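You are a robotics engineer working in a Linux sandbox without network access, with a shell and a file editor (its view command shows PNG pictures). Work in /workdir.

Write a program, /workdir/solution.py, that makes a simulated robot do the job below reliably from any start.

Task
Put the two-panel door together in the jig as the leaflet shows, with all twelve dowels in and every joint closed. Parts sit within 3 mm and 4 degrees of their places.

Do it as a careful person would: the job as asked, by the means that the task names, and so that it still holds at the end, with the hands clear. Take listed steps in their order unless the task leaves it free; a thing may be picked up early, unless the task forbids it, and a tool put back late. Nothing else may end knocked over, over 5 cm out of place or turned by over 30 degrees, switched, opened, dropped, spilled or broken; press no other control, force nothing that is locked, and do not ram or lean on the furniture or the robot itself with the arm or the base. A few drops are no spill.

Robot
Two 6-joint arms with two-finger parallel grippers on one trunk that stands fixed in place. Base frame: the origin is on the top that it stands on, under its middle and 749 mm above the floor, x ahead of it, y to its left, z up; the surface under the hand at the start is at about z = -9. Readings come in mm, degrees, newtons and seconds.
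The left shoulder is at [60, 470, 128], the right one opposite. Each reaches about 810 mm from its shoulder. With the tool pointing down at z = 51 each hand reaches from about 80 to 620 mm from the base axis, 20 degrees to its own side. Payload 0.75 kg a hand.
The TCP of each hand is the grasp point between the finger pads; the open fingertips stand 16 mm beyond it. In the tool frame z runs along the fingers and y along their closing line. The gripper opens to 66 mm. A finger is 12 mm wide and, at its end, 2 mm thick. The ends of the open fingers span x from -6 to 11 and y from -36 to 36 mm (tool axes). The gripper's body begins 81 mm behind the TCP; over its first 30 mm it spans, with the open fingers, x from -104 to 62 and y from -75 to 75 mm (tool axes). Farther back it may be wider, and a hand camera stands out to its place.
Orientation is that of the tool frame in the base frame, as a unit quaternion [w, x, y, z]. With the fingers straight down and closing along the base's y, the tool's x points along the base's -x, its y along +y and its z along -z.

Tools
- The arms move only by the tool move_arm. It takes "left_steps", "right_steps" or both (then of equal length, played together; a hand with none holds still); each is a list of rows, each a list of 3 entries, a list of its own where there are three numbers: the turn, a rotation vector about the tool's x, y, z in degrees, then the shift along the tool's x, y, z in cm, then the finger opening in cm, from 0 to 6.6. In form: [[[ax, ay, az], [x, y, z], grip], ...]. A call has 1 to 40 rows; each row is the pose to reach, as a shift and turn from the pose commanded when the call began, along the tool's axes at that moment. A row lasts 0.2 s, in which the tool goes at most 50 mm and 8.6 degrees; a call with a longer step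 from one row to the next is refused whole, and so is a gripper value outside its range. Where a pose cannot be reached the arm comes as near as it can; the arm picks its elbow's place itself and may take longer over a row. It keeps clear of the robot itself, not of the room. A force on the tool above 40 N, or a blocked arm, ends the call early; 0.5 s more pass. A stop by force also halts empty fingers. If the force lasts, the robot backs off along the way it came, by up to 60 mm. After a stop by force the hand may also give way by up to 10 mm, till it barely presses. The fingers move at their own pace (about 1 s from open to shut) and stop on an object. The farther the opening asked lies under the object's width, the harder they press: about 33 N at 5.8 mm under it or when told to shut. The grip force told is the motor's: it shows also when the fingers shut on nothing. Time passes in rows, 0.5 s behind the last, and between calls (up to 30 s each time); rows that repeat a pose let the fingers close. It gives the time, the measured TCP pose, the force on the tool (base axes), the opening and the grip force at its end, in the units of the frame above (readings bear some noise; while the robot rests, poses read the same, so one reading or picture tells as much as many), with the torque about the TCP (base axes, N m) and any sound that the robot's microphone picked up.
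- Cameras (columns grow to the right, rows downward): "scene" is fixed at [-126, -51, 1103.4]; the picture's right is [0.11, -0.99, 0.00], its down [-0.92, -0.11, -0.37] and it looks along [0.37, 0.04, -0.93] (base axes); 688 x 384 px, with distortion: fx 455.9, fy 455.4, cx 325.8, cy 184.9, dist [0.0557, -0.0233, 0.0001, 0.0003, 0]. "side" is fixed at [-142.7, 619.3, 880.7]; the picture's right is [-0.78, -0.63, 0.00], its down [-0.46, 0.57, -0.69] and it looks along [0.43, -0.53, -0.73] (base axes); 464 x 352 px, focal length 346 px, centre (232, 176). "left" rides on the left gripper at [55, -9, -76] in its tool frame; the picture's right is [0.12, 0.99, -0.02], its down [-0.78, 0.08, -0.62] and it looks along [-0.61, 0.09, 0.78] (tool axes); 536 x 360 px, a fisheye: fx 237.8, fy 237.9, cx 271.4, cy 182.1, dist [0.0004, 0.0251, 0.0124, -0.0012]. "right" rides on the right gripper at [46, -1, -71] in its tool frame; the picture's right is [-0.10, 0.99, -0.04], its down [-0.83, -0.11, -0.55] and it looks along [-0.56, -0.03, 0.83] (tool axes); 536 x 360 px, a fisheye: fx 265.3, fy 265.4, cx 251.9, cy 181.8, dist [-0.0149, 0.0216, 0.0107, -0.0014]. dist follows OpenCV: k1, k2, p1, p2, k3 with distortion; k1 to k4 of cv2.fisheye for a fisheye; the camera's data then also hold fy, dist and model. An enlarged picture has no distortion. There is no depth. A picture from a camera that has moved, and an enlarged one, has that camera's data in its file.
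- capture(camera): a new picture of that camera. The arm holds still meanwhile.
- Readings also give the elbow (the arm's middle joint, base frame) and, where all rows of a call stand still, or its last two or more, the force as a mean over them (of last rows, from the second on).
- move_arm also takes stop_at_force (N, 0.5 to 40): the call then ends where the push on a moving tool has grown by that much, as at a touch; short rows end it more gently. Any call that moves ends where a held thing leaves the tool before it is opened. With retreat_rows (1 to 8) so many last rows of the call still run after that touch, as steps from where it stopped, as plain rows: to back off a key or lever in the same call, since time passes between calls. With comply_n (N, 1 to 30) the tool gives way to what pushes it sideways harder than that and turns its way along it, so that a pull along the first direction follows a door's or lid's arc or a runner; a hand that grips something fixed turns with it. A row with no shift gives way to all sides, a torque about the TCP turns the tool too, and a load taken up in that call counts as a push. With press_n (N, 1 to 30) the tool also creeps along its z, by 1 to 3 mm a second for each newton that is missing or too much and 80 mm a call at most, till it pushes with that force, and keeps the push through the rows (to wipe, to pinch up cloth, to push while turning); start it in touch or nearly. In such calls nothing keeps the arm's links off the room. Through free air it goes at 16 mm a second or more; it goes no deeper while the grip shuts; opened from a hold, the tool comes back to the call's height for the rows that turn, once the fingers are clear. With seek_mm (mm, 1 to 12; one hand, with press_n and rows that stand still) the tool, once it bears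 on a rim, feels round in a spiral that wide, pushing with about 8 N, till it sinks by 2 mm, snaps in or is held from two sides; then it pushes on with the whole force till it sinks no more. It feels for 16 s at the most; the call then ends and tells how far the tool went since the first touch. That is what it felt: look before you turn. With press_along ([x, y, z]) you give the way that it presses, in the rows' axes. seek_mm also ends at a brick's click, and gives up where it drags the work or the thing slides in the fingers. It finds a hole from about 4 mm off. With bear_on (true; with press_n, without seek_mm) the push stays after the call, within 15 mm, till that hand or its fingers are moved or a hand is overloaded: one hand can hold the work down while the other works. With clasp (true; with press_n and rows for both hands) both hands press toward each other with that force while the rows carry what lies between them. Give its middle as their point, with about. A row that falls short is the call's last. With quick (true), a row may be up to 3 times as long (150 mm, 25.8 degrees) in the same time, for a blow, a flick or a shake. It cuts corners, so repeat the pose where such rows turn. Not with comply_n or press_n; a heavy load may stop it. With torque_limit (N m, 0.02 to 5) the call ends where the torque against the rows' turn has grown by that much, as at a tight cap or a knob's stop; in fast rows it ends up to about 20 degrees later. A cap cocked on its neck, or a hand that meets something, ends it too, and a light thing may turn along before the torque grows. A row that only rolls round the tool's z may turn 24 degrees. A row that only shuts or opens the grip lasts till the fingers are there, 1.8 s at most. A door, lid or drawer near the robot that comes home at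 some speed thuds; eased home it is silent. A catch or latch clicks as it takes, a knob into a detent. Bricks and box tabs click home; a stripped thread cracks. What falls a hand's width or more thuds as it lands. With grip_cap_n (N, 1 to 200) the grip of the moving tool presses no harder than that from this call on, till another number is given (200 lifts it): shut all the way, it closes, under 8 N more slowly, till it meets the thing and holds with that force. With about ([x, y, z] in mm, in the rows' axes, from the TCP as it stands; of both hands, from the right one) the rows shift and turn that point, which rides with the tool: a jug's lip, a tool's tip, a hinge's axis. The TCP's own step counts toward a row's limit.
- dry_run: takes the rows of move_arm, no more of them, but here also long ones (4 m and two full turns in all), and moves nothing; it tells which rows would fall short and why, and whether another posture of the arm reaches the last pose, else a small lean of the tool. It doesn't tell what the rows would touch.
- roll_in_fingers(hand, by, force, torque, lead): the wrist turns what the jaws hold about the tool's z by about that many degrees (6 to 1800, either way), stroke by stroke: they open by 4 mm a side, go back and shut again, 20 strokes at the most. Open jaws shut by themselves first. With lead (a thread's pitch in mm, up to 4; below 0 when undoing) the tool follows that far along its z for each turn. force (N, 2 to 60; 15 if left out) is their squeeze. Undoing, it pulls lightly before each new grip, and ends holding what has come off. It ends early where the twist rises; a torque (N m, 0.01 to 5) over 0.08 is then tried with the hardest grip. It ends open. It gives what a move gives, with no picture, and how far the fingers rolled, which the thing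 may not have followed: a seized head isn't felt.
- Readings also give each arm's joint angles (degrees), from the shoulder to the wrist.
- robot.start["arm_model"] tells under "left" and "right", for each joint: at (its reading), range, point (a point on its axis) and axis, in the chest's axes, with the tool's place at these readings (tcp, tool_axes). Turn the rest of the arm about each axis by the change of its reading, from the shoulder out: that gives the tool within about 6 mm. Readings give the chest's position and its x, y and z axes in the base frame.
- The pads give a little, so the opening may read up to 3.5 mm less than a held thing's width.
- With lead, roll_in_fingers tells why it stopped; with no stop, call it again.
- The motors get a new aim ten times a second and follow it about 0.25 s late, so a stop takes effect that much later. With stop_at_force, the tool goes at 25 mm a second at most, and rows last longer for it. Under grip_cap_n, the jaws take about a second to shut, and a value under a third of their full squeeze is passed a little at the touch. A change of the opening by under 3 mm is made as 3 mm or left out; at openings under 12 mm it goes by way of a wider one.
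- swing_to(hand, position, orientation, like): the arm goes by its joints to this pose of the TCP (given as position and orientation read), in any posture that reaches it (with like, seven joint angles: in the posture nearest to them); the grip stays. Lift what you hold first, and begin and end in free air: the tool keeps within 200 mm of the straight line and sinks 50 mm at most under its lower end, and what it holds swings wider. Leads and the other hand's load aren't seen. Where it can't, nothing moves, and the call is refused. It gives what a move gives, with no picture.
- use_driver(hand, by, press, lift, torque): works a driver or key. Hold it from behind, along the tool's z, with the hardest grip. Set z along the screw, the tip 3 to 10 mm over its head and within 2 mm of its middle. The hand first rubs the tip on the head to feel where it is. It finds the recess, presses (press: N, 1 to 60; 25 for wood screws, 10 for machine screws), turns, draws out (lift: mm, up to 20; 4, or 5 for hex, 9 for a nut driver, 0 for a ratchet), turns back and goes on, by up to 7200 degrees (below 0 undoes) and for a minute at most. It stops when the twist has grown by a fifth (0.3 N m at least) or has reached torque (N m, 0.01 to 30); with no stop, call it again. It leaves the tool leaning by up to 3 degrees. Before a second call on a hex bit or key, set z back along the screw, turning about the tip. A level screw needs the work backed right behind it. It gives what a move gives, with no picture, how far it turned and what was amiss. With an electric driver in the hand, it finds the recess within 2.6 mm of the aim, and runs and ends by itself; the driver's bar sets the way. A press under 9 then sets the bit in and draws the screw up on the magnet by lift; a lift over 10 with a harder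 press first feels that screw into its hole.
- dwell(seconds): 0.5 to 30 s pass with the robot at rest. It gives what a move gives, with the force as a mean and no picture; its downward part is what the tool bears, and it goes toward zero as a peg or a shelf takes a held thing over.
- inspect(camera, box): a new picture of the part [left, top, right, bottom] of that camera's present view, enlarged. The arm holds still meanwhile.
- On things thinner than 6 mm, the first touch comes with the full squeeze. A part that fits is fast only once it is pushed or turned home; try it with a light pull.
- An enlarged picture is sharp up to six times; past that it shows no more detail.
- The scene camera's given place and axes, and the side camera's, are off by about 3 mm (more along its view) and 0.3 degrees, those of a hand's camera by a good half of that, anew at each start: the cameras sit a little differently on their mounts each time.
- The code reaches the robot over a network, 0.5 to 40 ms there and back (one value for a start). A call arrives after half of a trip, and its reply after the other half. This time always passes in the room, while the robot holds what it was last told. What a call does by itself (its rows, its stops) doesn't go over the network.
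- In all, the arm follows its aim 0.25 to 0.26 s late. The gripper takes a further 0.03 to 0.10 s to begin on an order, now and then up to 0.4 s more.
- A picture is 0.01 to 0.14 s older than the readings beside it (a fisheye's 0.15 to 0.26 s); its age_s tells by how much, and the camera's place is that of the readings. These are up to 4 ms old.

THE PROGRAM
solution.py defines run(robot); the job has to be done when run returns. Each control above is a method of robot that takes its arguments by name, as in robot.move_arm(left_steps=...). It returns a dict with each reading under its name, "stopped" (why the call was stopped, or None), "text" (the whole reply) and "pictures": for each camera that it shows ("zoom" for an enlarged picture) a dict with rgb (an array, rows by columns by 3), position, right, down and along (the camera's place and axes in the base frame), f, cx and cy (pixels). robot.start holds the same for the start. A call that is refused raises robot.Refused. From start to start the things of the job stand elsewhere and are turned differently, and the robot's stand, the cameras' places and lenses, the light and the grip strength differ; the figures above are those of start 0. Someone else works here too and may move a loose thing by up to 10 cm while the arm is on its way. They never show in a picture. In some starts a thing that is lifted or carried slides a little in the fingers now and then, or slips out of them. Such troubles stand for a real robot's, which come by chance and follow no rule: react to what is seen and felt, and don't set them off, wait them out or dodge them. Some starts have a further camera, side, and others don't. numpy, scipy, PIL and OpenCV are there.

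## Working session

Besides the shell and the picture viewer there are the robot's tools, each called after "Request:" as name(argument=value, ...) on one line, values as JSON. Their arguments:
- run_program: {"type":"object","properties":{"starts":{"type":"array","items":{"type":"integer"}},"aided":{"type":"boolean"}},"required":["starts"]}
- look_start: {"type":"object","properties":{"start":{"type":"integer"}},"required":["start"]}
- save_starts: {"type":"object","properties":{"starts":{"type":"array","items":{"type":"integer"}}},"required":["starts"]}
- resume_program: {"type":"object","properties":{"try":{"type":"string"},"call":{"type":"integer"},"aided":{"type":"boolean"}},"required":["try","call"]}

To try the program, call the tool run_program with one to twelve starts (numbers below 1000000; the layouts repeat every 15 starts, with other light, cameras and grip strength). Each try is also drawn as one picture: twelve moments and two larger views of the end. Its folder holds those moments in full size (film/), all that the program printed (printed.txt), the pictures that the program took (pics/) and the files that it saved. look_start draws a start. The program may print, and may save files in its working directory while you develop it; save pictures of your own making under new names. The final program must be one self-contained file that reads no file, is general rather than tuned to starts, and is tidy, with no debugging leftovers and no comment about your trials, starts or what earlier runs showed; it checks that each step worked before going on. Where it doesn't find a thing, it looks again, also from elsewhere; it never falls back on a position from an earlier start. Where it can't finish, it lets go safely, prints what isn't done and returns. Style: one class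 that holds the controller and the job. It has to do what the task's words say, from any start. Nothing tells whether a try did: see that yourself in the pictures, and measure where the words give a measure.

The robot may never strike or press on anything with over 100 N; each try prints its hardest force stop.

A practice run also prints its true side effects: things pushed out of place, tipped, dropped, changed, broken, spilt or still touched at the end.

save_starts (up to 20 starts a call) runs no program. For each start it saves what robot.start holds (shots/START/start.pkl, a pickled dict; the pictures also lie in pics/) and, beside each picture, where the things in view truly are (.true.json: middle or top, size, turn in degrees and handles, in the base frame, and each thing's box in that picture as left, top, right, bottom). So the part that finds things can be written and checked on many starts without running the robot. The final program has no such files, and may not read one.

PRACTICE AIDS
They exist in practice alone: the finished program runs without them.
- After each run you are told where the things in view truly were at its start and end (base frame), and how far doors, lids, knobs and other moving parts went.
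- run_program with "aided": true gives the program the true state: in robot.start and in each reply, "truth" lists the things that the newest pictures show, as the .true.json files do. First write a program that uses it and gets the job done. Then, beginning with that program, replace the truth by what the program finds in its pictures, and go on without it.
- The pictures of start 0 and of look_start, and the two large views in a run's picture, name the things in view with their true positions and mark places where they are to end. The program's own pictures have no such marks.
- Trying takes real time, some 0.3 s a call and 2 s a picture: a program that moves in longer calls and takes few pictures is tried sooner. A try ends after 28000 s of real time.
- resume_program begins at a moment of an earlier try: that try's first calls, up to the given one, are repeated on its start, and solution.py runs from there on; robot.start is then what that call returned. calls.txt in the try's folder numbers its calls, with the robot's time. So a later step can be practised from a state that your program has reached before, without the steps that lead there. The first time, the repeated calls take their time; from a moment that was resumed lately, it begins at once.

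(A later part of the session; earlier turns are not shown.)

```bash
cd /workdir && wc -l src/*.py dev/*.py && ls runs shots
```

```text
   106 src/a_geom.py
   161 src/b_shapes.py
   240 src/c_vision.py
    81 src/d_survey.py
   224 src/e_arm.py
   378 src/f_job.py
    38 dev/ba.py
    11 dev/ed.py
   119 dev/expA.py
    44 dev/geo.py
    48 dev/kin.py
     2 dev/lib.py
    23 dev/ortho.py
    17 dev/plot.py
    25 dev/servo.py
    31 dev/servo2.py
    54 dev/survey.py
    11 dev/t1.py
    54 dev/t2.py
    19 dev/t3.py
    25 dev/t4.py
    24 dev/t4b.py
    25 dev/t5.py
    12 dev/t6.py
     9 dev/t7.py
    24 dev/t8.py
    12 dev/t8b.py
    12 dev/t8c.py
    17 dev/t9.py
    34 dev/tail_common.py
    17 dev/tail_servo.py
     8 dev/tail_stock.py
  1905 total
runs:
002_start4
003_start4
004_start4
004_start7
005_start4
005_start7
005_start9
006_start7
007_start7
008_start7
009_start7
010_start0
011_start7
012_start7

shots:
0
1
10
11
12
13
14
2
3
4
5
6
7
8
9
```

```bash
cd /workdir && cat src/a_geom.py src/b_shapes.py
```

```text
"""Dry-fits the two-panel door in its jig: stile, six dowels, three rails, two panels, six dowels, stile.

Lengths are in mm and angles in radians. A pose is a 4 x 4 matrix; a twist is (shift, rotation vector).
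"""
import functools
import itertools
from types import SimpleNamespace as Rec

import cv2
import numpy as np
from scipy.linalg import block_diag
from scipy.spatial import ConvexHull
from scipy.spatial.transform import Rotation

DEG = np.pi / 180
EX, EY, EZ = np.eye(3)
DOWN = np.diag([-1.0, 1.0, -1.0])


# ---------------------------------------------------------------- poses

def turn(vector):
    return cv2.Rodrigues(np.asarray(vector, float))[0]


def rx(angle):
    return turn(EX * angle)


def ry(angle):
    return turn(EY * angle)


def rz(angle):
    return turn(EZ * angle)


def pose(rotation=None, position=(0, 0, 0)):
    out = np.eye(4)
    if rotation is not None:
        out[:3, :3] = rotation
    out[:3, 3] = position
    return out


def shift(x=0.0, y=0.0, z=0.0):
    return pose(None, (x, y, z))


def inv(frame):
    return pose(frame[:3, :3].T, -frame[:3, :3].T @ frame[:3, 3])


def apply(frame, points):
    return np.asarray(points, float) @ frame[:3, :3].T + frame[:3, 3]


def twisted(frame, twist):
    return frame @ pose(turn(twist[3:]), twist[:3])


def twist_between(start, end):
    step = inv(start) @ end
    return np.r_[step[:3, 3], Rotation.from_matrix(step[:3, :3]).as_rotvec()]


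def offset_between(start, end):
    """The shift and turn from one pose to another in base axes."""
    return np.r_[end[:3, 3] - start[:3, 3], start[:3, :3] @ twist_between(start, end)[3:]]


def unit(vector):
    return vector / np.maximum(np.linalg.norm(vector, axis=-1, keepdims=True), 1e-9)


def cross_matrix(v):
    return np.array([[0, -v[2], v[1]], [v[2], 0, -v[0]], [-v[1], v[0], 0.0]])


def carried(frame):
    """Turns a twist of this frame into the same motion as a twist of its parent."""
    axes = frame[:3, :3]
    return np.block([[axes, cross_matrix(frame[:3, 3]) @ axes], [np.zeros((3, 3)), axes]])


def levelled(frame):
    return pose(rz(np.arctan2(frame[1, 0], frame[0, 0])), frame[:3, 3])


def spread(mm, degrees):
    """Standard deviations of a twist."""
    return np.r_[np.ones(3) * mm, np.ones(3) * np.asarray(degrees) * DEG]


def node(frame):
    """A pose that pictures may correct."""
    return Rec(T=np.array(frame, float))


def chained(chain):
    out = np.eye(4)
    for link in chain:
        out = out @ link.T
    return out


# ---------------------------------------------------------------- shapes

# Nominal half sizes of the parts as they stand in the door: x along the jig, y through the door, z up.
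STILE = np.array([200, 6, 21.0])
RAIL = np.array([21, 6, 90.0])
PANEL = np.array([72.5, 2.5, 94])
DOWEL = np.array([3, 3, 17.5])
HOLES = (10, 169, 189)
BORE, GROOVE, GROOVE_DEPTH = 3.1, 2.75, 5.0
JIG_FLOOR, JIG_TOP = 8.0, 30.0


def solid(corners):
    corners = np.asarray(corners, float)
    middle = (corners.min(axis=0) + corners.max(axis=0)) / 2
    planes = np.unique(ConvexHull(corners).equations.round(5), axis=0)
    half = corners.max(axis=0) - middle
    return Rec(corners=corners, planes=planes, middle=middle, half=half, radius=np.linalg.norm(half))


def block(low, high):
    return solid(list(itertools.product(*zip(low, high))))


def line(start, end, face, other=None):
    """Points along an edge, each with the edge's direction and the normals of the faces that meet there."""
    start, end = np.array(start, float), np.array(end, float)
    length = np.linalg.norm(end - start)
    count = max(int(length / 2), 2)
    out = np.zeros((count, 4, 3))
    out[:, 0] = start + (end - start) * ((np.arange(count) + 0.75) / (count + 0.5))[:, None]
    out[:, 1:] = (end - start) / length, face, face if other is None else other
    return out


def block_edges(low, high):
    bounds, out = np.array([low, high], float), []
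    for axis in range(3):
        a, b = (axis + 1) % 3, (axis + 2) % 3
        for i, j in itertools.product((0, 1), repeat=2):
            ends = bounds.copy()
            ends[:, a], ends[:, b] = bounds[i, a], bounds[j, b]
            out.append(line(*ends, np.eye(3)[a] * (2 * i - 1), np.eye(3)[b] * (2 * j - 1)))
    return out


def hull_edges(body):
    """The edges of a convex solid."""
    on = np.abs(body.corners @ body.planes[:, :3].T + body.planes[:, 3]) < 0.01
    out = []
    for i, j in itertools.combinations(range(len(on)), 2):
        shared = np.flatnonzero(on[i] & on[j])
        if len(shared) == 2:
            out.append(line(body.corners[i], body.corners[j], *body.planes[shared, :3]))
    return out


def ring(centre, radius, up=1):
    """A hole's rim in a face across z, as four arcs."""
    angles = (np.arange(24) - 2.5) * np.pi / 12
    out = np.zeros((24, 4, 3))
    out[:, 0] = np.c_[np.cos(angles), np.sin(angles), 0 * angles] * radius + centre
    out[:, 1] = np.c_[-np.sin(angles), np.cos(angles), 0 * angles]
    out[:, 2:] = EZ * up
    return list(out.reshape(4, 6, 4, 3))


def rod_outline(rod, eye):
    """The silhouette of a dowel that stands along z: its two sides and its chamfered ends."""
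    sight = eye - rod.middle
    toward = unit(sight * [1, 1, 0])
    side = np.cross(EZ, toward)
    heights = np.linspace(-1, 1, 21)[:, None] * (rod.half - rod.taper - 0.5) * EZ
    points = [rod.middle + heights + sign * side * rod.radius for sign in (-1, 1)]
    ways = [np.tile(EZ, (21, 1))] * 2
    angles = np.linspace(-0.9, 0.9, 7)[:, None]
    for end in (-1, 1):
        slope = (sight[2] * end - rod.half) / max(np.linalg.norm(sight[:2]), 1e-6)
        outward = -toward * np.sign(slope)
        tip_shows = abs(slope) * (rod.radius - rod.tip) < rod.taper
        radius, height = (rod.tip, rod.half) if tip_shows else (rod.radius, rod.half - rod.taper)
        points.append(rod.middle + end * height * EZ + radius * (np.cos(angles) * outward + np.sin(angles) * side))
        ways.append(np.cos(angles) * side - np.sin(angles) * outward)
    return np.concatenate(points), np.concatenate(ways), np.repeat(np.arange(4), [21, 21, 7, 7])


def make_shape(solids, edges=(), rods=(), blunt=False):
    edges = list(edges)
    return Rec(solids=solids, half=solids[0].half, rods=list(rods), blunt=blunt,
               edges=np.concatenate(edges) if edges else np.zeros((0, 4, 3)),
               lines=np.repeat(np.arange(len(edges)), [len(edge) for edge in edges]).astype(np.int64))


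def plain_shape(half, marks=(), foot=False, rods=()):
    """A box about its middle or, with foot, standing on its origin."""
    low, high = -np.array(half, float), np.array(half, float)
    if foot:
        low[2], high[2] = 0, 2 * high[2]
    return make_shape([block(low, high)], block_edges(low, high) + list(marks), rods)


def stile_shape(k):
    half, marks = STILE * k, []
    for side in (-1, 1):
        marks += [arc for x in HOLES for arc in ring((side * x * k, 0, half[2]), BORE * k)]
        corners = [(side * x * k, y * GROOVE * k, half[2]) for x, y in ((16, -1), (163, -1), (163, 1), (16, 1))]
        marks += [line(corners[i - 1], corners[i], EZ) for i in range(4)]
    return plain_shape(half, marks)


def rail_shape(k, grooved):
    (x, _, z), lip, floor = RAIL * k, GROOVE * k, (RAIL[0] - GROOVE_DEPTH) * k
    edges = block_edges(-RAIL * k, RAIL * k)
    for side in grooved:
        edges = [edge[(edge[:, 0, 0] * side < floor) | (np.abs(edge[:, 0, 1]) > lip)] for edge in edges]
        edges += [line((side * x, y, -z), (side * x, y, z), side * EX) for y in (-lip, lip)]
        for end in (-1, 1):
            notch = [(side * a, b, end * z) for a, b in ((x, -lip), (floor, -lip), (floor, lip), (x, lip))]
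            edges += [line(notch[i], notch[i + 1], end * EZ) for i in range(3)]
    for side, end in itertools.product((-1, 1), repeat=2):
        edges += ring((side * HOLES[0] * k, 0, end * z), BORE * k, end)
    return make_shape([block(-RAIL * k, RAIL * k)], edges)


def panel_shape(k):
    """A board with chamfered edges, of which only the silhouette is sharp."""
    signs = np.array(list(itertools.product((-1, 1), repeat=3)))
    hull = solid(np.r_[signs * (PANEL - [2, 0, 2]), signs * (PANEL - [0, 1.1, 0])] * k)
    shape = make_shape([hull], hull_edges(hull), blunt=True)
    hull.corners = signs * PANEL * k
    return shape


def jig_shape(k):
    """A base with two chamfered cheeks and a stop at each end."""
    solids = [block(np.array([-224.5, -34.5, 0]) * k, np.array([224.5, 34.5, JIG_FLOOR]) * k)]
    for a in (-1, 1):
        section = [(0, JIG_FLOOR), (20, JIG_FLOOR), (20, JIG_TOP), (2, JIG_TOP), (0, JIG_TOP - 5)]
        solids.append(solid(k * np.array([(a * (200.75 + 1.05 * d), y, z) for y in (-26, 26) for d, z in section])))
        for b in (-1, 1):
            solids.append(solid(k * np.array([(a * x, b * (6.2 + d), z) for x in (118, 198) for d, z in section])))
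    return make_shape(solids, [edge for body in solids for edge in hull_edges(body)])


def dowel_seats(k):
    return [np.array([30 * (i - 2.5), 17 * j, 22.5]) * k for i in range(6) for j in (-1, 1)]


def kit_shapes(k):
    """The shapes of a kit that is k times the nominal size. Planks and slats are stiles and rails seen from afar."""
    def rod(middle):
        return Rec(middle=middle, half=DOWEL[2] * k, radius=DOWEL[0] * k, tip=1.8 * k, taper=2.0 * k)

    tray = np.array([91.8, 32, 9]) * k
    return dict(jig=jig_shape(k), plank=plain_shape(STILE * k), stile=stile_shape(k), slat=plain_shape(RAIL * k),
                rail=rail_shape(k, [1]), twin=rail_shape(k, [-1, 1]), panel=panel_shape(k),
                dowel=make_shape([block(-DOWEL * k * [0.7, 0.7, 0.9], DOWEL * k * [0.7, 0.7, 0.9])], [], [rod(np.zeros(3))]),
                stock=plain_shape(tray, foot=True, rods=[rod(seat) for seat in dowel_seats(k)]),
                tray=plain_shape(tray, foot=True), rack=plain_shape(np.array([85, 50, 14]) * k, foot=True))
```

```bash
cd /workdir && cat src/c_vision.py src/d_survey.py
```

```text
# ---------------------------------------------------------------- fitting outlines to pictures

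def camera_pose(picture):
    axes = np.c_[picture["right"], picture["down"], picture["along"]]
    return pose(Rotation.from_matrix(axes).as_matrix(), picture["position"])


def make_view(picture, chain, things, screens=()):
    """A picture with its camera's chain of poses, the (shape, chain) pairs in it and what else hides them."""
    image = cv2.GaussianBlur(np.asarray(picture["rgb"], np.float32), (0, 0), 0.7)
    image *= 110.0 / max(np.percentile(image[::6, ::6].mean(axis=2), 70), 25.0)
    grain = np.median(np.linalg.norm(image[::4, 2::4] - image[::4, :-2:4], axis=2))
    return Rec(image=image, f=picture["f"], centre=np.array([picture["cx"], picture["cy"]]) - 0.5, chain=list(chain),
               things=list(things), screens=list(screens), floor=max(2.0, 0.6 * grain), nearness=None)


def project(view, points):
    local = apply(inv(chained(view.chain)), points)
    depth = np.maximum(local[..., 2:], 1e-3)
    return local[..., :2] / depth * view.f + view.centre, local[..., 2]


def colours(view, pixels):
    flat = np.asarray(pixels, np.float32).reshape(len(pixels), -1, 2)
    got = cv2.remap(view.image, flat[..., 0], flat[..., 1], cv2.INTER_LINEAR, borderMode=cv2.BORDER_REPLICATE)
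    return got.reshape(np.shape(pixels)[:-1] + (3,))


def in_frame(view, pixels, depth, border=4):
    size = np.array(view.image.shape[1::-1])
    return (depth > 15) & (pixels > border).all(axis=-1) & (pixels < size - 1 - border).all(axis=-1)


def blocked(eye, points, bodies):
    """Which points a convex solid of the (shape, chain) pairs hides from the eye."""
    out = np.zeros(len(points), bool)
    if not len(points):
        return out
    for shape, chain in bodies:
        back = inv(chained(chain))
        start = apply(back, eye)
        rays = apply(back, points) - start
        lengths = np.linalg.norm(rays, axis=1)
        for solid in shape.solids:
            along = np.clip(rays @ (solid.middle - start) / lengths ** 2, 0, 1)
            close = np.linalg.norm(start + rays * along[:, None] - solid.middle, axis=1) < solid.radius
            which = np.flatnonzero(close & ~out)
            if not len(which):
                continue
            rate = rays[which] @ solid.planes[:, :3].T
            rate[np.abs(rate) < 1e-9] = 1e-9
            at = -(solid.planes[:, :3] @ start + solid.planes[:, 3] + 0.15) / rate
            enter = np.where(rate < 0, at, 0).max(axis=1).clip(0)
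            leave = np.where(rate > 0, at, 1).min(axis=1).clip(max=1)
            out[which] = leave > enter
    return out


def seen(view, points):
    pixels, depth = project(view, points)
    return in_frame(view, pixels, depth) & ~blocked(chained(view.chain)[:3, 3], points, view.things + view.screens)


def outline(view, shape, chain, pitch):
    """Points of a shape's edges that show in a view, with their directions, in the shape's frame."""
    frame = chained(chain)
    eye = chained(view.chain)[:3, 3]
    local_eye = apply(inv(frame), eye)
    sight = unit(local_eye - shape.edges[:, 0])
    fronts = np.einsum("nj,nkj->nk", sight, shape.edges[:, 2:])
    facing = fronts.prod(axis=1) < 0 if shape.blunt else fronts.max(axis=1) > 0.1
    points, ways, lines = [shape.edges[facing, 0]], [shape.edges[facing, 1]], [shape.lines[facing]]
    for number, rod in enumerate(shape.rods):
        rod_points, rod_ways, rod_lines = rod_outline(rod, local_eye)
        points.append(rod_points)
        ways.append(rod_ways)
        lines.append(rod_lines + 1000 + 20 * number)
    points, ways, lines = np.concatenate(points), np.concatenate(ways), np.concatenate(lines)
    pixels, depth = project(view, apply(frame, points))
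    keep = np.flatnonzero(in_frame(view, pixels, depth))
    cells = (pixels[keep] // pitch).astype(np.int64)
    keep = keep[np.unique((lines[keep] * 1000 + cells[:, 0]) * 1000 + cells[:, 1], return_index=True)[1]]
    keep = keep[~blocked(eye, apply(frame, points[keep]), view.things + view.screens)]
    return Rec(view=view, shape=shape, chain=chain, points=points[keep], ways=ways[keep], lines=lines[keep])


def locate(trace):
    frame = chained(trace.chain)
    trace.world = apply(frame, trace.points)
    trace.pixels, trace.depth = project(trace.view, trace.world)


def pixel_jacobian(trace, nodes):
    """How a trace's pixels move with a twist of each node: points x 2 x (6 a node)."""
    view = trace.view
    axes = chained(view.chain)[:3, :3]
    flat = (trace.pixels - view.centre) / view.f
    by_world = (axes.T[None, :2] - flat[:, :, None] * axes.T[None, 2:]) * (view.f / trace.depth)[:, None, None]
    out = np.zeros((len(flat), 2, 6 * len(nodes)))
    for sign, chain in ((1, trace.chain), (-1, view.chain)):
        frame = np.eye(4)
        for link in chain:
            frame = frame @ link.T
            for k, free in enumerate(nodes):
                if free is link:
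                    by_shift = sign * by_world @ frame[:3, :3]
                    out[:, :, 6 * k:6 * k + 3] += by_shift
                    out[:, :, 6 * k + 3:6 * k + 6] += np.cross(apply(inv(frame), trace.world)[:, None], by_shift)
    return out


def traces_of(views, nodes, pitch, only=None):
    traces = []
    for view in views:
        for shape, chain in view.things:
            moves = any(sum(link is free for link in chain + view.chain) == 1 for free in nodes) or not nodes
            if not moves or (only is not None and not any(chain[-1] is link for link in only)):
                continue
            trace = outline(view, shape, chain, pitch)
            if len(trace.points):
                locate(trace)
                ahead = project(view, apply(chained(chain), trace.points + 0.2 * trace.ways))[0]
                trace.along = unit(ahead - trace.pixels)
                trace.normal = trace.along[:, ::-1] * [1, -1]
                traces.append(trace)
    return traces


def find_edges(trace, reach):
    """Looks across each outline point for up to four steps in colour."""
    steps = np.arange(-int(reach) - 2, int(reach) + 3)
    spots = (trace.pixels[:, None, None] + trace.normal[:, None, None] * steps[None, :, None, None]
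             + trace.along[:, None, None] * np.array([-1.3, 0, 1.3])[None, None, :, None])
    profile = colours(trace.view, spots).mean(axis=2)
    slope = np.linalg.norm(profile[:, 2:] - profile[:, :-2], axis=2) / 2
    before, here, after = slope[:, :-2], slope[:, 1:-1], slope[:, 2:]
    peaks = np.where((here > before) & (here >= after) & (here > trace.view.floor), here, 0)
    offsets = steps[2:-2] + 0.5 * (before - after) / np.minimum(before - 2 * here + after, -1e-6)
    best = np.argsort(-peaks, axis=1)[:, :4]
    strength = np.take_along_axis(peaks, best, axis=1)
    trace.trust = strength ** 2 / (strength ** 2 + (3 * trace.view.floor) ** 2)
    offsets = np.where(strength > 0, np.take_along_axis(offsets, best, axis=1), 0)
    trace.found = (trace.pixels * trace.normal).sum(axis=1)[:, None] + offsets


def match_edges(trace, width):
    """Gives each outline point its likeliest edge, the distance to it and a weight."""
    gaps = trace.found - (trace.pixels * trace.normal).sum(axis=1)[:, None]
    weights = trace.trust / (1 + (gaps / width) ** 2) ** 2
    pick = weights.argmax(axis=1)[:, None]
    trace.gap = np.take_along_axis(gaps, pick, axis=1)[:, 0]
    trace.weight = np.take_along_axis(weights, pick, axis=1)[:, 0]


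def fit(views, free, reaches=(8, 4, 2), only=None, shared=None):
    """Moves nodes till the outlines lie on the pictures' edges.

    free lists (node, spread[, expected pose]). Each column of shared is a further source of error that twists all
    nodes together; its size is given back as "sources".
    """
    nodes = [entry[0] for entry in free]
    means = [entry[2] if len(entry) > 2 else entry[0].T.copy() for entry in free]
    size = 6 * len(nodes)
    shared = np.zeros((size, 0)) if shared is None else shared
    own = block_diag(*[np.diag(entry[1]) if np.ndim(entry[1]) == 1 else entry[1] for entry in free])
    prior = np.linalg.inv(own @ own.T + shared @ shared.T + 1e-10 * np.eye(size))

    def strayed():
        return np.concatenate([twist_between(mean, link.T) for link, mean in zip(nodes, means)])

    traces, info = [], prior
    for reach in reaches:
        traces = traces_of(views, nodes, 8, only)
        for trace in traces:
            find_edges(trace, reach)
            trace.rows = np.einsum("ni,nij->nj", trace.normal, pixel_jacobian(trace, nodes))
            counts = np.unique(trace.lines, return_inverse=True, return_counts=True)
            trace.share = 1 / (0.35 ** 2 + 0.2 ** 2 * counts[2][counts[1]])
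        for width in np.maximum(np.array([0.8, 0.6, 0.45, 0.35]) * reach, 1.0):
            info, pull = prior.copy(), -prior @ strayed()
            for trace in traces:
                locate(trace)
                match_edges(trace, width)
                weighted = trace.rows.T * (trace.weight * trace.share / max(width / 1.5, 1) ** 2)
                info += weighted @ trace.rows
                pull += weighted @ trace.gap
            for link, step in zip(nodes, np.linalg.solve(info, pull).reshape(-1, 6)):
                link.T = twisted(link.T, step)
    for trace in traces:
        locate(trace)
        match_edges(trace, 1.5)
    return Rec(traces=traces, doubt=np.linalg.inv(info), sources=shared.T @ prior @ strayed())


def support(traces, link=None):
    """The share of outline points that lie on an edge, and their number."""
    hits = [(np.abs(t.gap) < 1.3) & (t.weight > 0.05) for t in traces if link is None or t.chain[-1] is link]
    hits = np.concatenate(hits) if hits else np.zeros(0)
    return hits.sum() / max(len(hits), 1), int(hits.sum())


def edge_nearness(view):
    """For eight directions, each pixel's distance to the next edge that runs that way."""
    if view.nearness is None:
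        smooth = cv2.GaussianBlur(view.image, (0, 0), 0.8)
        gx, gy = (cv2.Sobel(smooth, cv2.CV_32F, a, 1 - a) / 8 for a in (1, 0))
        xx, yy, xy = (gx * gx).sum(axis=2), (gy * gy).sum(axis=2), (gx * gy).sum(axis=2)
        angle = 0.5 * np.arctan2(2 * xy, xx - yy)
        size = np.sqrt(xx + yy) * 16
        edges = cv2.Canny((size * np.cos(angle)).astype(np.int16), (size * np.sin(angle)).astype(np.int16),
                          24 * view.floor, 56 * view.floor, L2gradient=True) > 0
        view.nearness = np.stack([
            cv2.distanceTransform(np.uint8(~(edges & (np.abs(np.sin(angle - k * np.pi / 8)) < 0.36))), cv2.DIST_L2, 3)
            for k in range(8)])
    return view.nearness


def search(views, link, twists, width, only=None):
    """Tries many twists of one node and keeps the one whose outlines lie nearest to edges."""
    scores = np.zeros(len(twists))
    twists = np.asarray(twists, np.float32)
    for trace in traces_of(views, [link], 14, only):
        nearness = edge_nearness(trace.view)
        bins = np.round(np.arctan2(trace.normal[:, 1], trace.normal[:, 0]) / (np.pi / 8)).astype(int) % 8
        rates = pixel_jacobian(trace, [link]).astype(np.float32)
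        for k, (pixel, rate) in enumerate(zip(trace.pixels.astype(np.float32), rates)):
            u, v = (pixel[:, None] + 0.5 + rate @ twists.T).astype(int)
            inside = (u >= 0) & (v >= 0) & (u < nearness.shape[2]) & (v < nearness.shape[1])
            scores += np.where(inside, 1 / (1 + (nearness[bins[k], v * inside, u * inside] / width) ** 2), 0.25)
    if scores.any():
        link.T = twisted(link.T, twists[scores.argmax()].astype(float))


def twist_grid(spans, mm, angle):
    """All twists within the spans in steps of mm and angle, the small ones first."""
    steps = np.r_[np.ones(3) * mm, np.ones(3) * angle]
    grid = np.array(list(itertools.product(*[np.arange(-count, count + 1) for count in np.round(spans / steps)])))
    return grid[np.argsort((grid ** 2).sum(axis=1))] * steps


# ---------------------------------------------------------------- finding things on the table

def find_slabs(view, height, size, region, yaws, count, pale):
    """Rectangles that are warmer in colour than the table, as (score, x, y, yaw) of their long side.

    region is (x from, x to, y from, y to); pale weighs lightness in, for bare wood.
    """
    cell = 2.0
    middle = np.array([region[0] + region[1], region[2] + region[3]]) / 2
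    half = int((np.hypot(region[1] - region[0], region[3] - region[2]) / 2 + size[0] / 2 + 20) / cell)
    grid = np.stack(np.meshgrid(*[np.arange(-half, half + 1) * cell] * 2), axis=-1) + middle
    pixels = project(view, np.dstack([grid, np.full(grid.shape[:2], height)]))[0]
    red, green, blue = np.log(colours(view, pixels) + 12).transpose(2, 0, 1)
    warmth = (red - blue) * (1 - pale / 2) + pale * green
    found = []
    for yaw in yaws:
        upright = cv2.getRotationMatrix2D((half, half), yaw / DEG, 1)
        turned = cv2.warpAffine(warmth, upright, warmth.shape, borderMode=cv2.BORDER_REPLICATE)
        for factor in (0.97, 1.0, 1.03):
            long, wide = (int(round(side * factor / 2 / cell)) for side in size)
            strip, cap = cv2.blur(turned, (long | 1, 3)), cv2.blur(turned, (3, 2 * wide - 3))
            sides = [np.roll(strip, (-s * (wide - 2), e * (long // 2)), (0, 1))
                     - np.roll(strip, (-s * (wide + 2), e * (long // 2)), (0, 1)) for s in (-1, 1) for e in (-1, 1)]
            sides += [np.roll(cap, -s * (long - 3), 1) - np.roll(cap, -s * (long + 3), 1) for s in (-1, 1)]
            score = np.sqrt(np.clip(sides, 0, 1)).mean(axis=0) ** 2
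            peaks = np.argwhere((score == cv2.dilate(score, np.ones((15, 15)))) & (score > 0.1))
            places = (peaks[:, ::-1] - half) * cell @ rz(yaw)[:2, :2].T + middle
            found += [(score[tuple(peak)], x, y, yaw) for peak, (x, y) in zip(peaks, places)
                      if region[0] <= x <= region[1] and region[2] <= y <= region[3]]
    kept = []
    for slab in sorted(found, reverse=True):
        apart = [np.abs(rz(-other[3])[:2, :2] @ (np.array(slab[1:3]) - other[1:3])) / size for other in kept]
        if len(kept) < count and all(gap.max() > 0.85 for gap in apart):
            kept.append(slab)
    return kept


def find_leaflet(view, height):
    """The middle of the white sheet's foot edge, the way in which it leans back, and its width; or None."""
    grid = np.stack(np.meshgrid(np.arange(400, 800, 3.0), np.arange(-150, 650, 3.0)), axis=-1)
    pixels, depth = project(view, np.dstack([grid, np.full(grid.shape[:2], height)]))
    pale = colours(view, pixels).min(axis=2) * in_frame(view, pixels, depth, 0)
    mask = cv2.morphologyEx(np.uint8(pale > 0.8 * np.percentile(pale, 96)), cv2.MORPH_OPEN, np.ones((3, 3)))
    outlines = cv2.findContours(mask, cv2.RETR_EXTERNAL, cv2.CHAIN_APPROX_SIMPLE)[0]
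    if not outlines:
        return None
    hull = cv2.approxPolyDP(cv2.convexHull(max(outlines, key=cv2.contourArea)), 2, True)[:, 0]
    corners = grid[hull[:, 1], hull[:, 0]]
    start, end = max(zip(corners, np.roll(corners, 1, axis=0)), key=lambda side: side[1][1] - side[0][1])
    return np.r_[(start + end) / 2, height], np.arctan2(start[0] - end[0], end[1] - start[1]), np.linalg.norm(end - start)


def resting_spread(frame, level, height, tilt, yaw):
    """A spread in a thing's own axes that tells level directions from the upright one."""
    up = frame[2, :3] ** 2
    return spread(level + (height - level) * up, tilt + (yaw - tilt) * up)


def groove_evidence(views, part, shape, side):
    """How strongly the middle of a long narrow face differs from its lips, and how well that face was seen."""
    long = int(shape.half.argmax())
    along, outward = np.eye(3)[long], np.eye(3)[2 - long] * side
    stations = np.r_[np.linspace(-0.75, -0.15, 15), np.linspace(0.15, 0.75, 15)]
    middles = (stations[:, None] * along + outward) * shape.half
    points = apply(part.T, middles[:, None] + np.linspace(-0.72, 0.72, 13)[:, None] * EY * shape.half)
    marks, weights = [0.0], [1e-6]
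    for view in views:
        pixels = project(view, points)[0]
        widths = np.linalg.norm(pixels[:, -1] - pixels[:, 0], axis=1)
        ahead = unit(project(view, points[:, 0] + part.T[:3, long])[0] - pixels[:, 0])
        widths *= np.sqrt(np.clip(1 - (unit(pixels[:, -1] - pixels[:, 0]) * ahead).sum(axis=1) ** 2, 0, 1))
        shown = seen(view, points[:, 0]) & seen(view, points[:, -1]) & (widths > 5)
        if shown.any():
            light = np.log(colours(view, pixels[shown]).mean(axis=2) + 5)
            rims = np.minimum(np.maximum.accumulate(light, axis=1), np.maximum.accumulate(light[:, ::-1], axis=1)[:, ::-1])
            ridges = np.maximum(np.minimum.accumulate(light, axis=1), np.minimum.accumulate(light[:, ::-1], axis=1)[:, ::-1])
            marks += list(np.maximum(rims - light, light - ridges).max(axis=1))
            weights += list(np.minimum(widths[shown], 14) - 5)
    return np.average(marks, weights=weights), sum(weights)
```

```bash
cd /workdir && cat src/e_arm.py
```

```text
# ---------------------------------------------------------------- the arms

UPPER_ARM, FOREARM, HAND = 305.94, 300.0, 199.75
KINK = np.arctan2(60, 300)
LIMITS = np.array([[-110, 110], [-75, 68], [24, 165], [-168, 168], [14, 120], [-170, 170]]) * DEG
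LEVERS = np.array([500, 500, 400, 200, 250, 150.0])
STIFFNESS = np.array([43, 265, 227, 78, 37, 10.4]) * 1000
DEAD_BAND = np.array([0.27, 0.62, 0.33, 0.17, 0.12, 0.22]) * DEG
EXTRA_LAG = np.array([0.06, 0, 0.005, 0.012, 0.095, 0.04])
FINGERTIP = np.array([3.0, 0, 16.5])
WIDE_OPEN = 66.0


def links(arm, q):
    """The poses of upper arm, forearm and tool, and each joint's axis with a point on it."""
    waist, shoulder = arm.base[:3, :3] @ rz(q[0]), arm.base[:3, 3]
    upper = pose(waist @ ry(q[1] + KINK), shoulder)
    fore = pose(waist @ ry(q[1] + q[2]), shoulder + upper[:3, 2] * UPPER_ARM)
    wrist = fore[:3, 3] + fore[:3, 2] * FOREARM
    rolled = fore[:3, :3] @ rz(q[3])
    hand = rolled @ ry(q[4]) @ rz(q[5])
    return Rec(upper=upper, fore=fore, tool=pose(hand, wrist + hand[:, 2] * HAND),
               points=np.array([shoulder, shoulder, fore[:3, 3], wrist, wrist, wrist]),
               axes=np.array([waist[:, 2], waist[:, 1], waist[:, 1], fore[:3, 2], rolled[:, 1], hand[:, 2]]))


def jacobian(chain, point):
    """How a point that rides with the tool shifts and turns with each joint, in base axes."""
    return np.r_[np.cross(chain.axes, point - chain.points).T, chain.axes.T]


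def joints_for(arm, tool, slack=0.0):
    """The joint angles for a tool pose with the elbow up and the wrist bent down, or None."""
    tool = inv(arm.base) @ tool
    wrist = tool[:3, 3] - tool[:3, 2] * HAND
    cosine = (wrist @ wrist - UPPER_ARM ** 2 - FOREARM ** 2) / (2 * UPPER_ARM * FOREARM)
    if abs(cosine) > 1:
        return None
    waist, bend = np.arctan2(wrist[1], wrist[0]), np.arccos(cosine)
    lean = (np.arctan2(np.hypot(*wrist[:2]), wrist[2])
            - np.arctan2(FOREARM * np.sin(bend), UPPER_ARM + FOREARM * cosine))
    rest = (rz(waist) @ ry(lean + bend)).T @ tool[:3, :3]
    q = np.array([waist, lean - KINK, bend + KINK, np.arctan2(rest[1, 2], rest[0, 2]),
                  np.arccos(np.clip(rest[2, 2], -1, 1)), np.arctan2(rest[2, 1], -rest[2, 0])])
    return q if ((q > LIMITS[:, 0] - slack) & (q < LIMITS[:, 1] + slack)).all() else None


def strain(q):
    """Grows as joints come near the ends of their range."""
    room = np.minimum(q - LIMITS[:, 0], LIMITS[:, 1] - q)
    return float((np.clip(1 - room / (np.array([10, 10, 25, 25, 20, 15]) * DEG), 0, None) ** 2).sum())


def sag(chain):
    """How far each joint gives way under the arm's own weight."""
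    torque = np.zeros(6)
    for moment, count in ((chain.upper[:3, :3] @ [750, 0, 5650], 2), (chain.fore[:3, 2] * 1750, 3),
                          (chain.tool[:3, 2] * 420, 6)):
        torque[:count] += chain.axes[:count] @ np.cross(EZ, moment)
    return torque / STIFFNESS


def read_pose(reply, name):
    w, x, y, z = reply[name + "_orientation"]
    return pose(Rotation.from_quat([x, y, z, w]).as_matrix(), reply[name + "_position"])


def read_joints(arm, reply):
    """The joint readings, sharpened by the reading of the tool's pose."""
    q = np.array(reply[arm.name + "_joint angles"])[[0, 1, 3, 4, 5, 6]] * DEG * arm.signs
    chain, tool = links(arm.nominal, q), read_pose(reply, arm.name)
    weights = 1 / spread(0.04, 0.035)
    rows = np.r_[jacobian(chain, tool[:3, 3]) * weights[:, None], np.eye(6) / (0.03 * DEG)]
    return q + np.linalg.lstsq(rows, np.r_[offset_between(chain.tool, tool) * weights, np.zeros(6)], rcond=None)[0]


def make_arm(name, start):
    side = 1 if name == "left" else -1
    arm = Rec(name=name, side=side, signs=np.array([-side, 1, 1, -side, 1, -side]),
              shoulder=np.round(np.array(start["arm_model"][name]["point"][1]) + start["chest position"]),
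              offsets=np.zeros(6), mount=np.zeros(6), heading=np.zeros(6), bias=np.zeros(6),
              grip=WIDE_OPEN, held=None, aim=None)
    arm.base = arm.footing = shift(*arm.shoulder)
    arm.nominal = Rec(base=arm.base)
    arm.lens = {key: value for key, value in start["pictures"][name].items() if key != "rgb"}
    arm.lens["size"] = np.array(start["pictures"][name]["rgb"].shape[1::-1])
    arm.camera = inv(read_pose(start, name)) @ camera_pose(arm.lens)
    return arm


# ---------------------------------------------------------------- keeping clear

def skin(body, pitch):
    """Points all over a solid with eight corners."""
    cube = body.corners.reshape(2, 2, 2, 3)
    counts = [int(np.linalg.norm(np.diff(cube, axis=axis), axis=-1).max() / pitch) + 2 for axis in range(3)]
    grid = np.array(list(itertools.product(*[np.linspace(0, 1, count) for count in counts])))
    grid = grid[((grid == 0) | (grid == 1)).any(axis=1)]
    shares = np.stack([1 - grid, grid], axis=2)
    return np.einsum("ni,nj,nk,ijkc->nc", shares[:, 0], shares[:, 1], shares[:, 2], cube)


@functools.lru_cache(maxsize=None)
def hand_shape(gap, camera):
    """The fingers and the gripper's body, with points on them and the room that each point needs."""
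    sections = [(16.5, -2.5, 8.5, 0, 2.5), (8, -5, 11.5, 0, 8), (-2, -9, 15, 0, 14), (-15, -15, 19, 1, 20),
                (-42, -28, 29, 4, 29), (-72, -22, 24, 6, 29)]
    fingers = [solid([(x, side * (gap / 2 + y), z) for z, *cut in pair for x in cut[:2] for y in cut[2:]])
               for side in (-1, 1) for pair in zip(sections, sections[1:])]
    body = [block((-22, -75, -97), (24, 75, -70)), block((-42, -24, -135), (30, 24, -85)),
            block((-75, -20, -136), (-42, 20, -110)), block((-114, -26, -138), (-72, 26, -96)),
            block(np.array(camera) + (-7, -9, -22), np.array(camera) + (17, 9, -1)),
            block((-33, -33, -220), (33, 33, -135))]
    shape = make_shape(fingers + body)
    skins = [skin(piece, min(9 - piece.middle[2] / 6, 24)) for piece in shape.solids]
    shape.points = np.concatenate(skins)
    shape.pads = np.repeat([0] * len(fingers) + [6] * len(body), [len(points) for points in skins])
    shape.fingers = make_shape(fingers + body[:1])
    return shape


def hand_of(arm, gap):
    return hand_shape(int(round(gap)), tuple(arm.camera[:3, 3].round()))


UPPER_SHAPE = make_shape([block((-75, -40, 40), (25, 40, 330))])
FORE_SHAPE = make_shape([block((-30, -52, -25), (30, 52, 70)), block((-28, -28, 70), (28, 28, 262))])
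UPPER_POINTS = skin(UPPER_SHAPE.solids[0], 60)
FORE_POINTS = np.concatenate([skin(body, 30) for body in FORE_SHAPE.solids])


def arm_bodies(arm, q, gap):
    chain = links(arm, q)
    return [(UPPER_SHAPE, chain.upper), (FORE_SHAPE, chain.fore), (hand_of(arm, gap), chain.tool)]


def boxed(bodies):
    """The boxes round the solids of (shape, pose) pairs."""
    backs = [shift(*-piece.middle) @ back for back, shape in ((inv(frame), shape) for shape, frame in bodies)
             for piece in shape.solids]
    halves = [piece.half for shape, _ in bodies for piece in shape.solids]
    return Rec(backs=np.array(backs, np.float32)[:, :3].transpose(1, 0, 2).reshape(-1, 4),
               halves=np.array(halves, np.float32).T.reshape(-1, 1))


def distances(points, boxes):
    """About how far each point is from the nearest box; below zero inside."""
    local = boxes.backs @ np.c_[points, np.ones(len(points))].astype(np.float32).T
    np.abs(local, out=local)
    local -= boxes.halves
    return local.reshape(3, -1, len(points)).max(axis=0).min(axis=0)


def clearance(arm, q, gap, boxes, load=None):
    """The least distance of an arm, and of the points that it carries, from the boxes and from itself."""
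    chain, hand = links(arm, q), hand_of(arm, gap)
    ahead, pads = hand.points, hand.pads
    if load is not None:
        ahead, pads = np.r_[ahead, load], np.r_[pads, np.zeros(len(load))]
    points = apply(chain.tool, ahead)
    limbs = np.r_[apply(chain.fore, FORE_POINTS), apply(chain.upper, UPPER_POINTS[UPPER_POINTS[:, 2] > 200])]
    itself = boxed([(UPPER_SHAPE, chain.upper), (FORE_SHAPE, chain.fore)])
    return min((distances(np.r_[points, limbs], boxes) - np.r_[pads, np.full(len(limbs), 5)]).min(),
               distances(points[ahead[:, 2] > -134], itself).min() + 10)


def reach_of(start, end):
    return float(np.linalg.norm((end - start) * LEVERS))


def find_path(start, goal, room, rng, wanted):
    """Joint waypoints from start to goal that keep room(q) at wanted, but for near their ends; or None."""
    ends = [(start, room(start) - 2), (goal, room(goal) - 2)]

    def advance(here, there):
        length, gone, last = max(reach_of(here, there), 1e-6), 0.0, here
        while True:
            q = here + (there - here) * min(gone / length, 1)
            spare = room(q) - min([wanted] + [least + 0.06 * reach_of(q, end) for end, least in ends])
            if spare < 0 or gone >= length:
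                return (last, False) if spare < 0 else (there, True)
            gone, last = gone + max(7.0, 0.7 * spare), q

    if advance(start, goal)[1]:
        return [start, goal]
    trees = [[[start]], [[goal]]]
    for attempt in range(500):
        scatter = rng.normal(size=6) * (60 + attempt) / LEVERS - np.array([0, 0.2, 0, 0, 0, 0])
        target, branches = np.clip(start + (goal - start) * rng.uniform(-0.1, 1.1) + scatter, *LIMITS.T), {}
        for side in (attempt % 2, 1 - attempt % 2):
            branch = min(trees[side], key=lambda known: reach_of(known[-1], target))
            target, arrived = advance(branch[-1], target)
            branches[side] = branch + [target]
            if reach_of(branch[-1], target) > 10:
                trees[side].append(branches[side])
        if arrived:
            path = branches[0] + branches[1][-2::-1]
            for _ in range(12):
                i, j = sorted(rng.choice(len(path) - 1, 2, replace=False))
                cut = [path[n] + (path[n + 1] - path[n]) * rng.uniform() for n in (i, j)]
                if advance(*cut)[1]:
                    path = path[:i + 1] + cut + path[j + 1:]
            return path
    return None


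def paced(arm, path, step):
    """Joint angles along a path, one for each row, that ease in and out; step is a row's most in mm."""
    fine = np.concatenate([np.linspace(a, b, int(reach_of(a, b) / 15) + 2)[1:] for a, b in zip(path, path[1:])])
    fine = np.r_[[path[0]], fine]
    tools = [links(arm, q).tool for q in fine]
    twists = np.array([twist_between(a, b) for a, b in zip(tools, tools[1:])])
    costs = np.max([np.linalg.norm(twists[:, :3], axis=1), np.linalg.norm(twists[:, 3:], axis=1) * 330,
                    np.abs(np.diff(fine, axis=0)).max(axis=1) * 280], axis=0)
    marks = np.r_[0, np.cumsum(costs + 1e-9)]
    count = 2
    while True:
        speeds = np.minimum(np.minimum(np.arange(count) + 1, count - np.arange(count) - 0.4) / 3, 1)
        if speeds.sum() * step >= marks[-1]:
            stations = np.cumsum(speeds) / speeds.sum() * marks[-1]
            return list(np.array([np.interp(stations, marks, column) for column in fine.T]).T)
        count += 1
```

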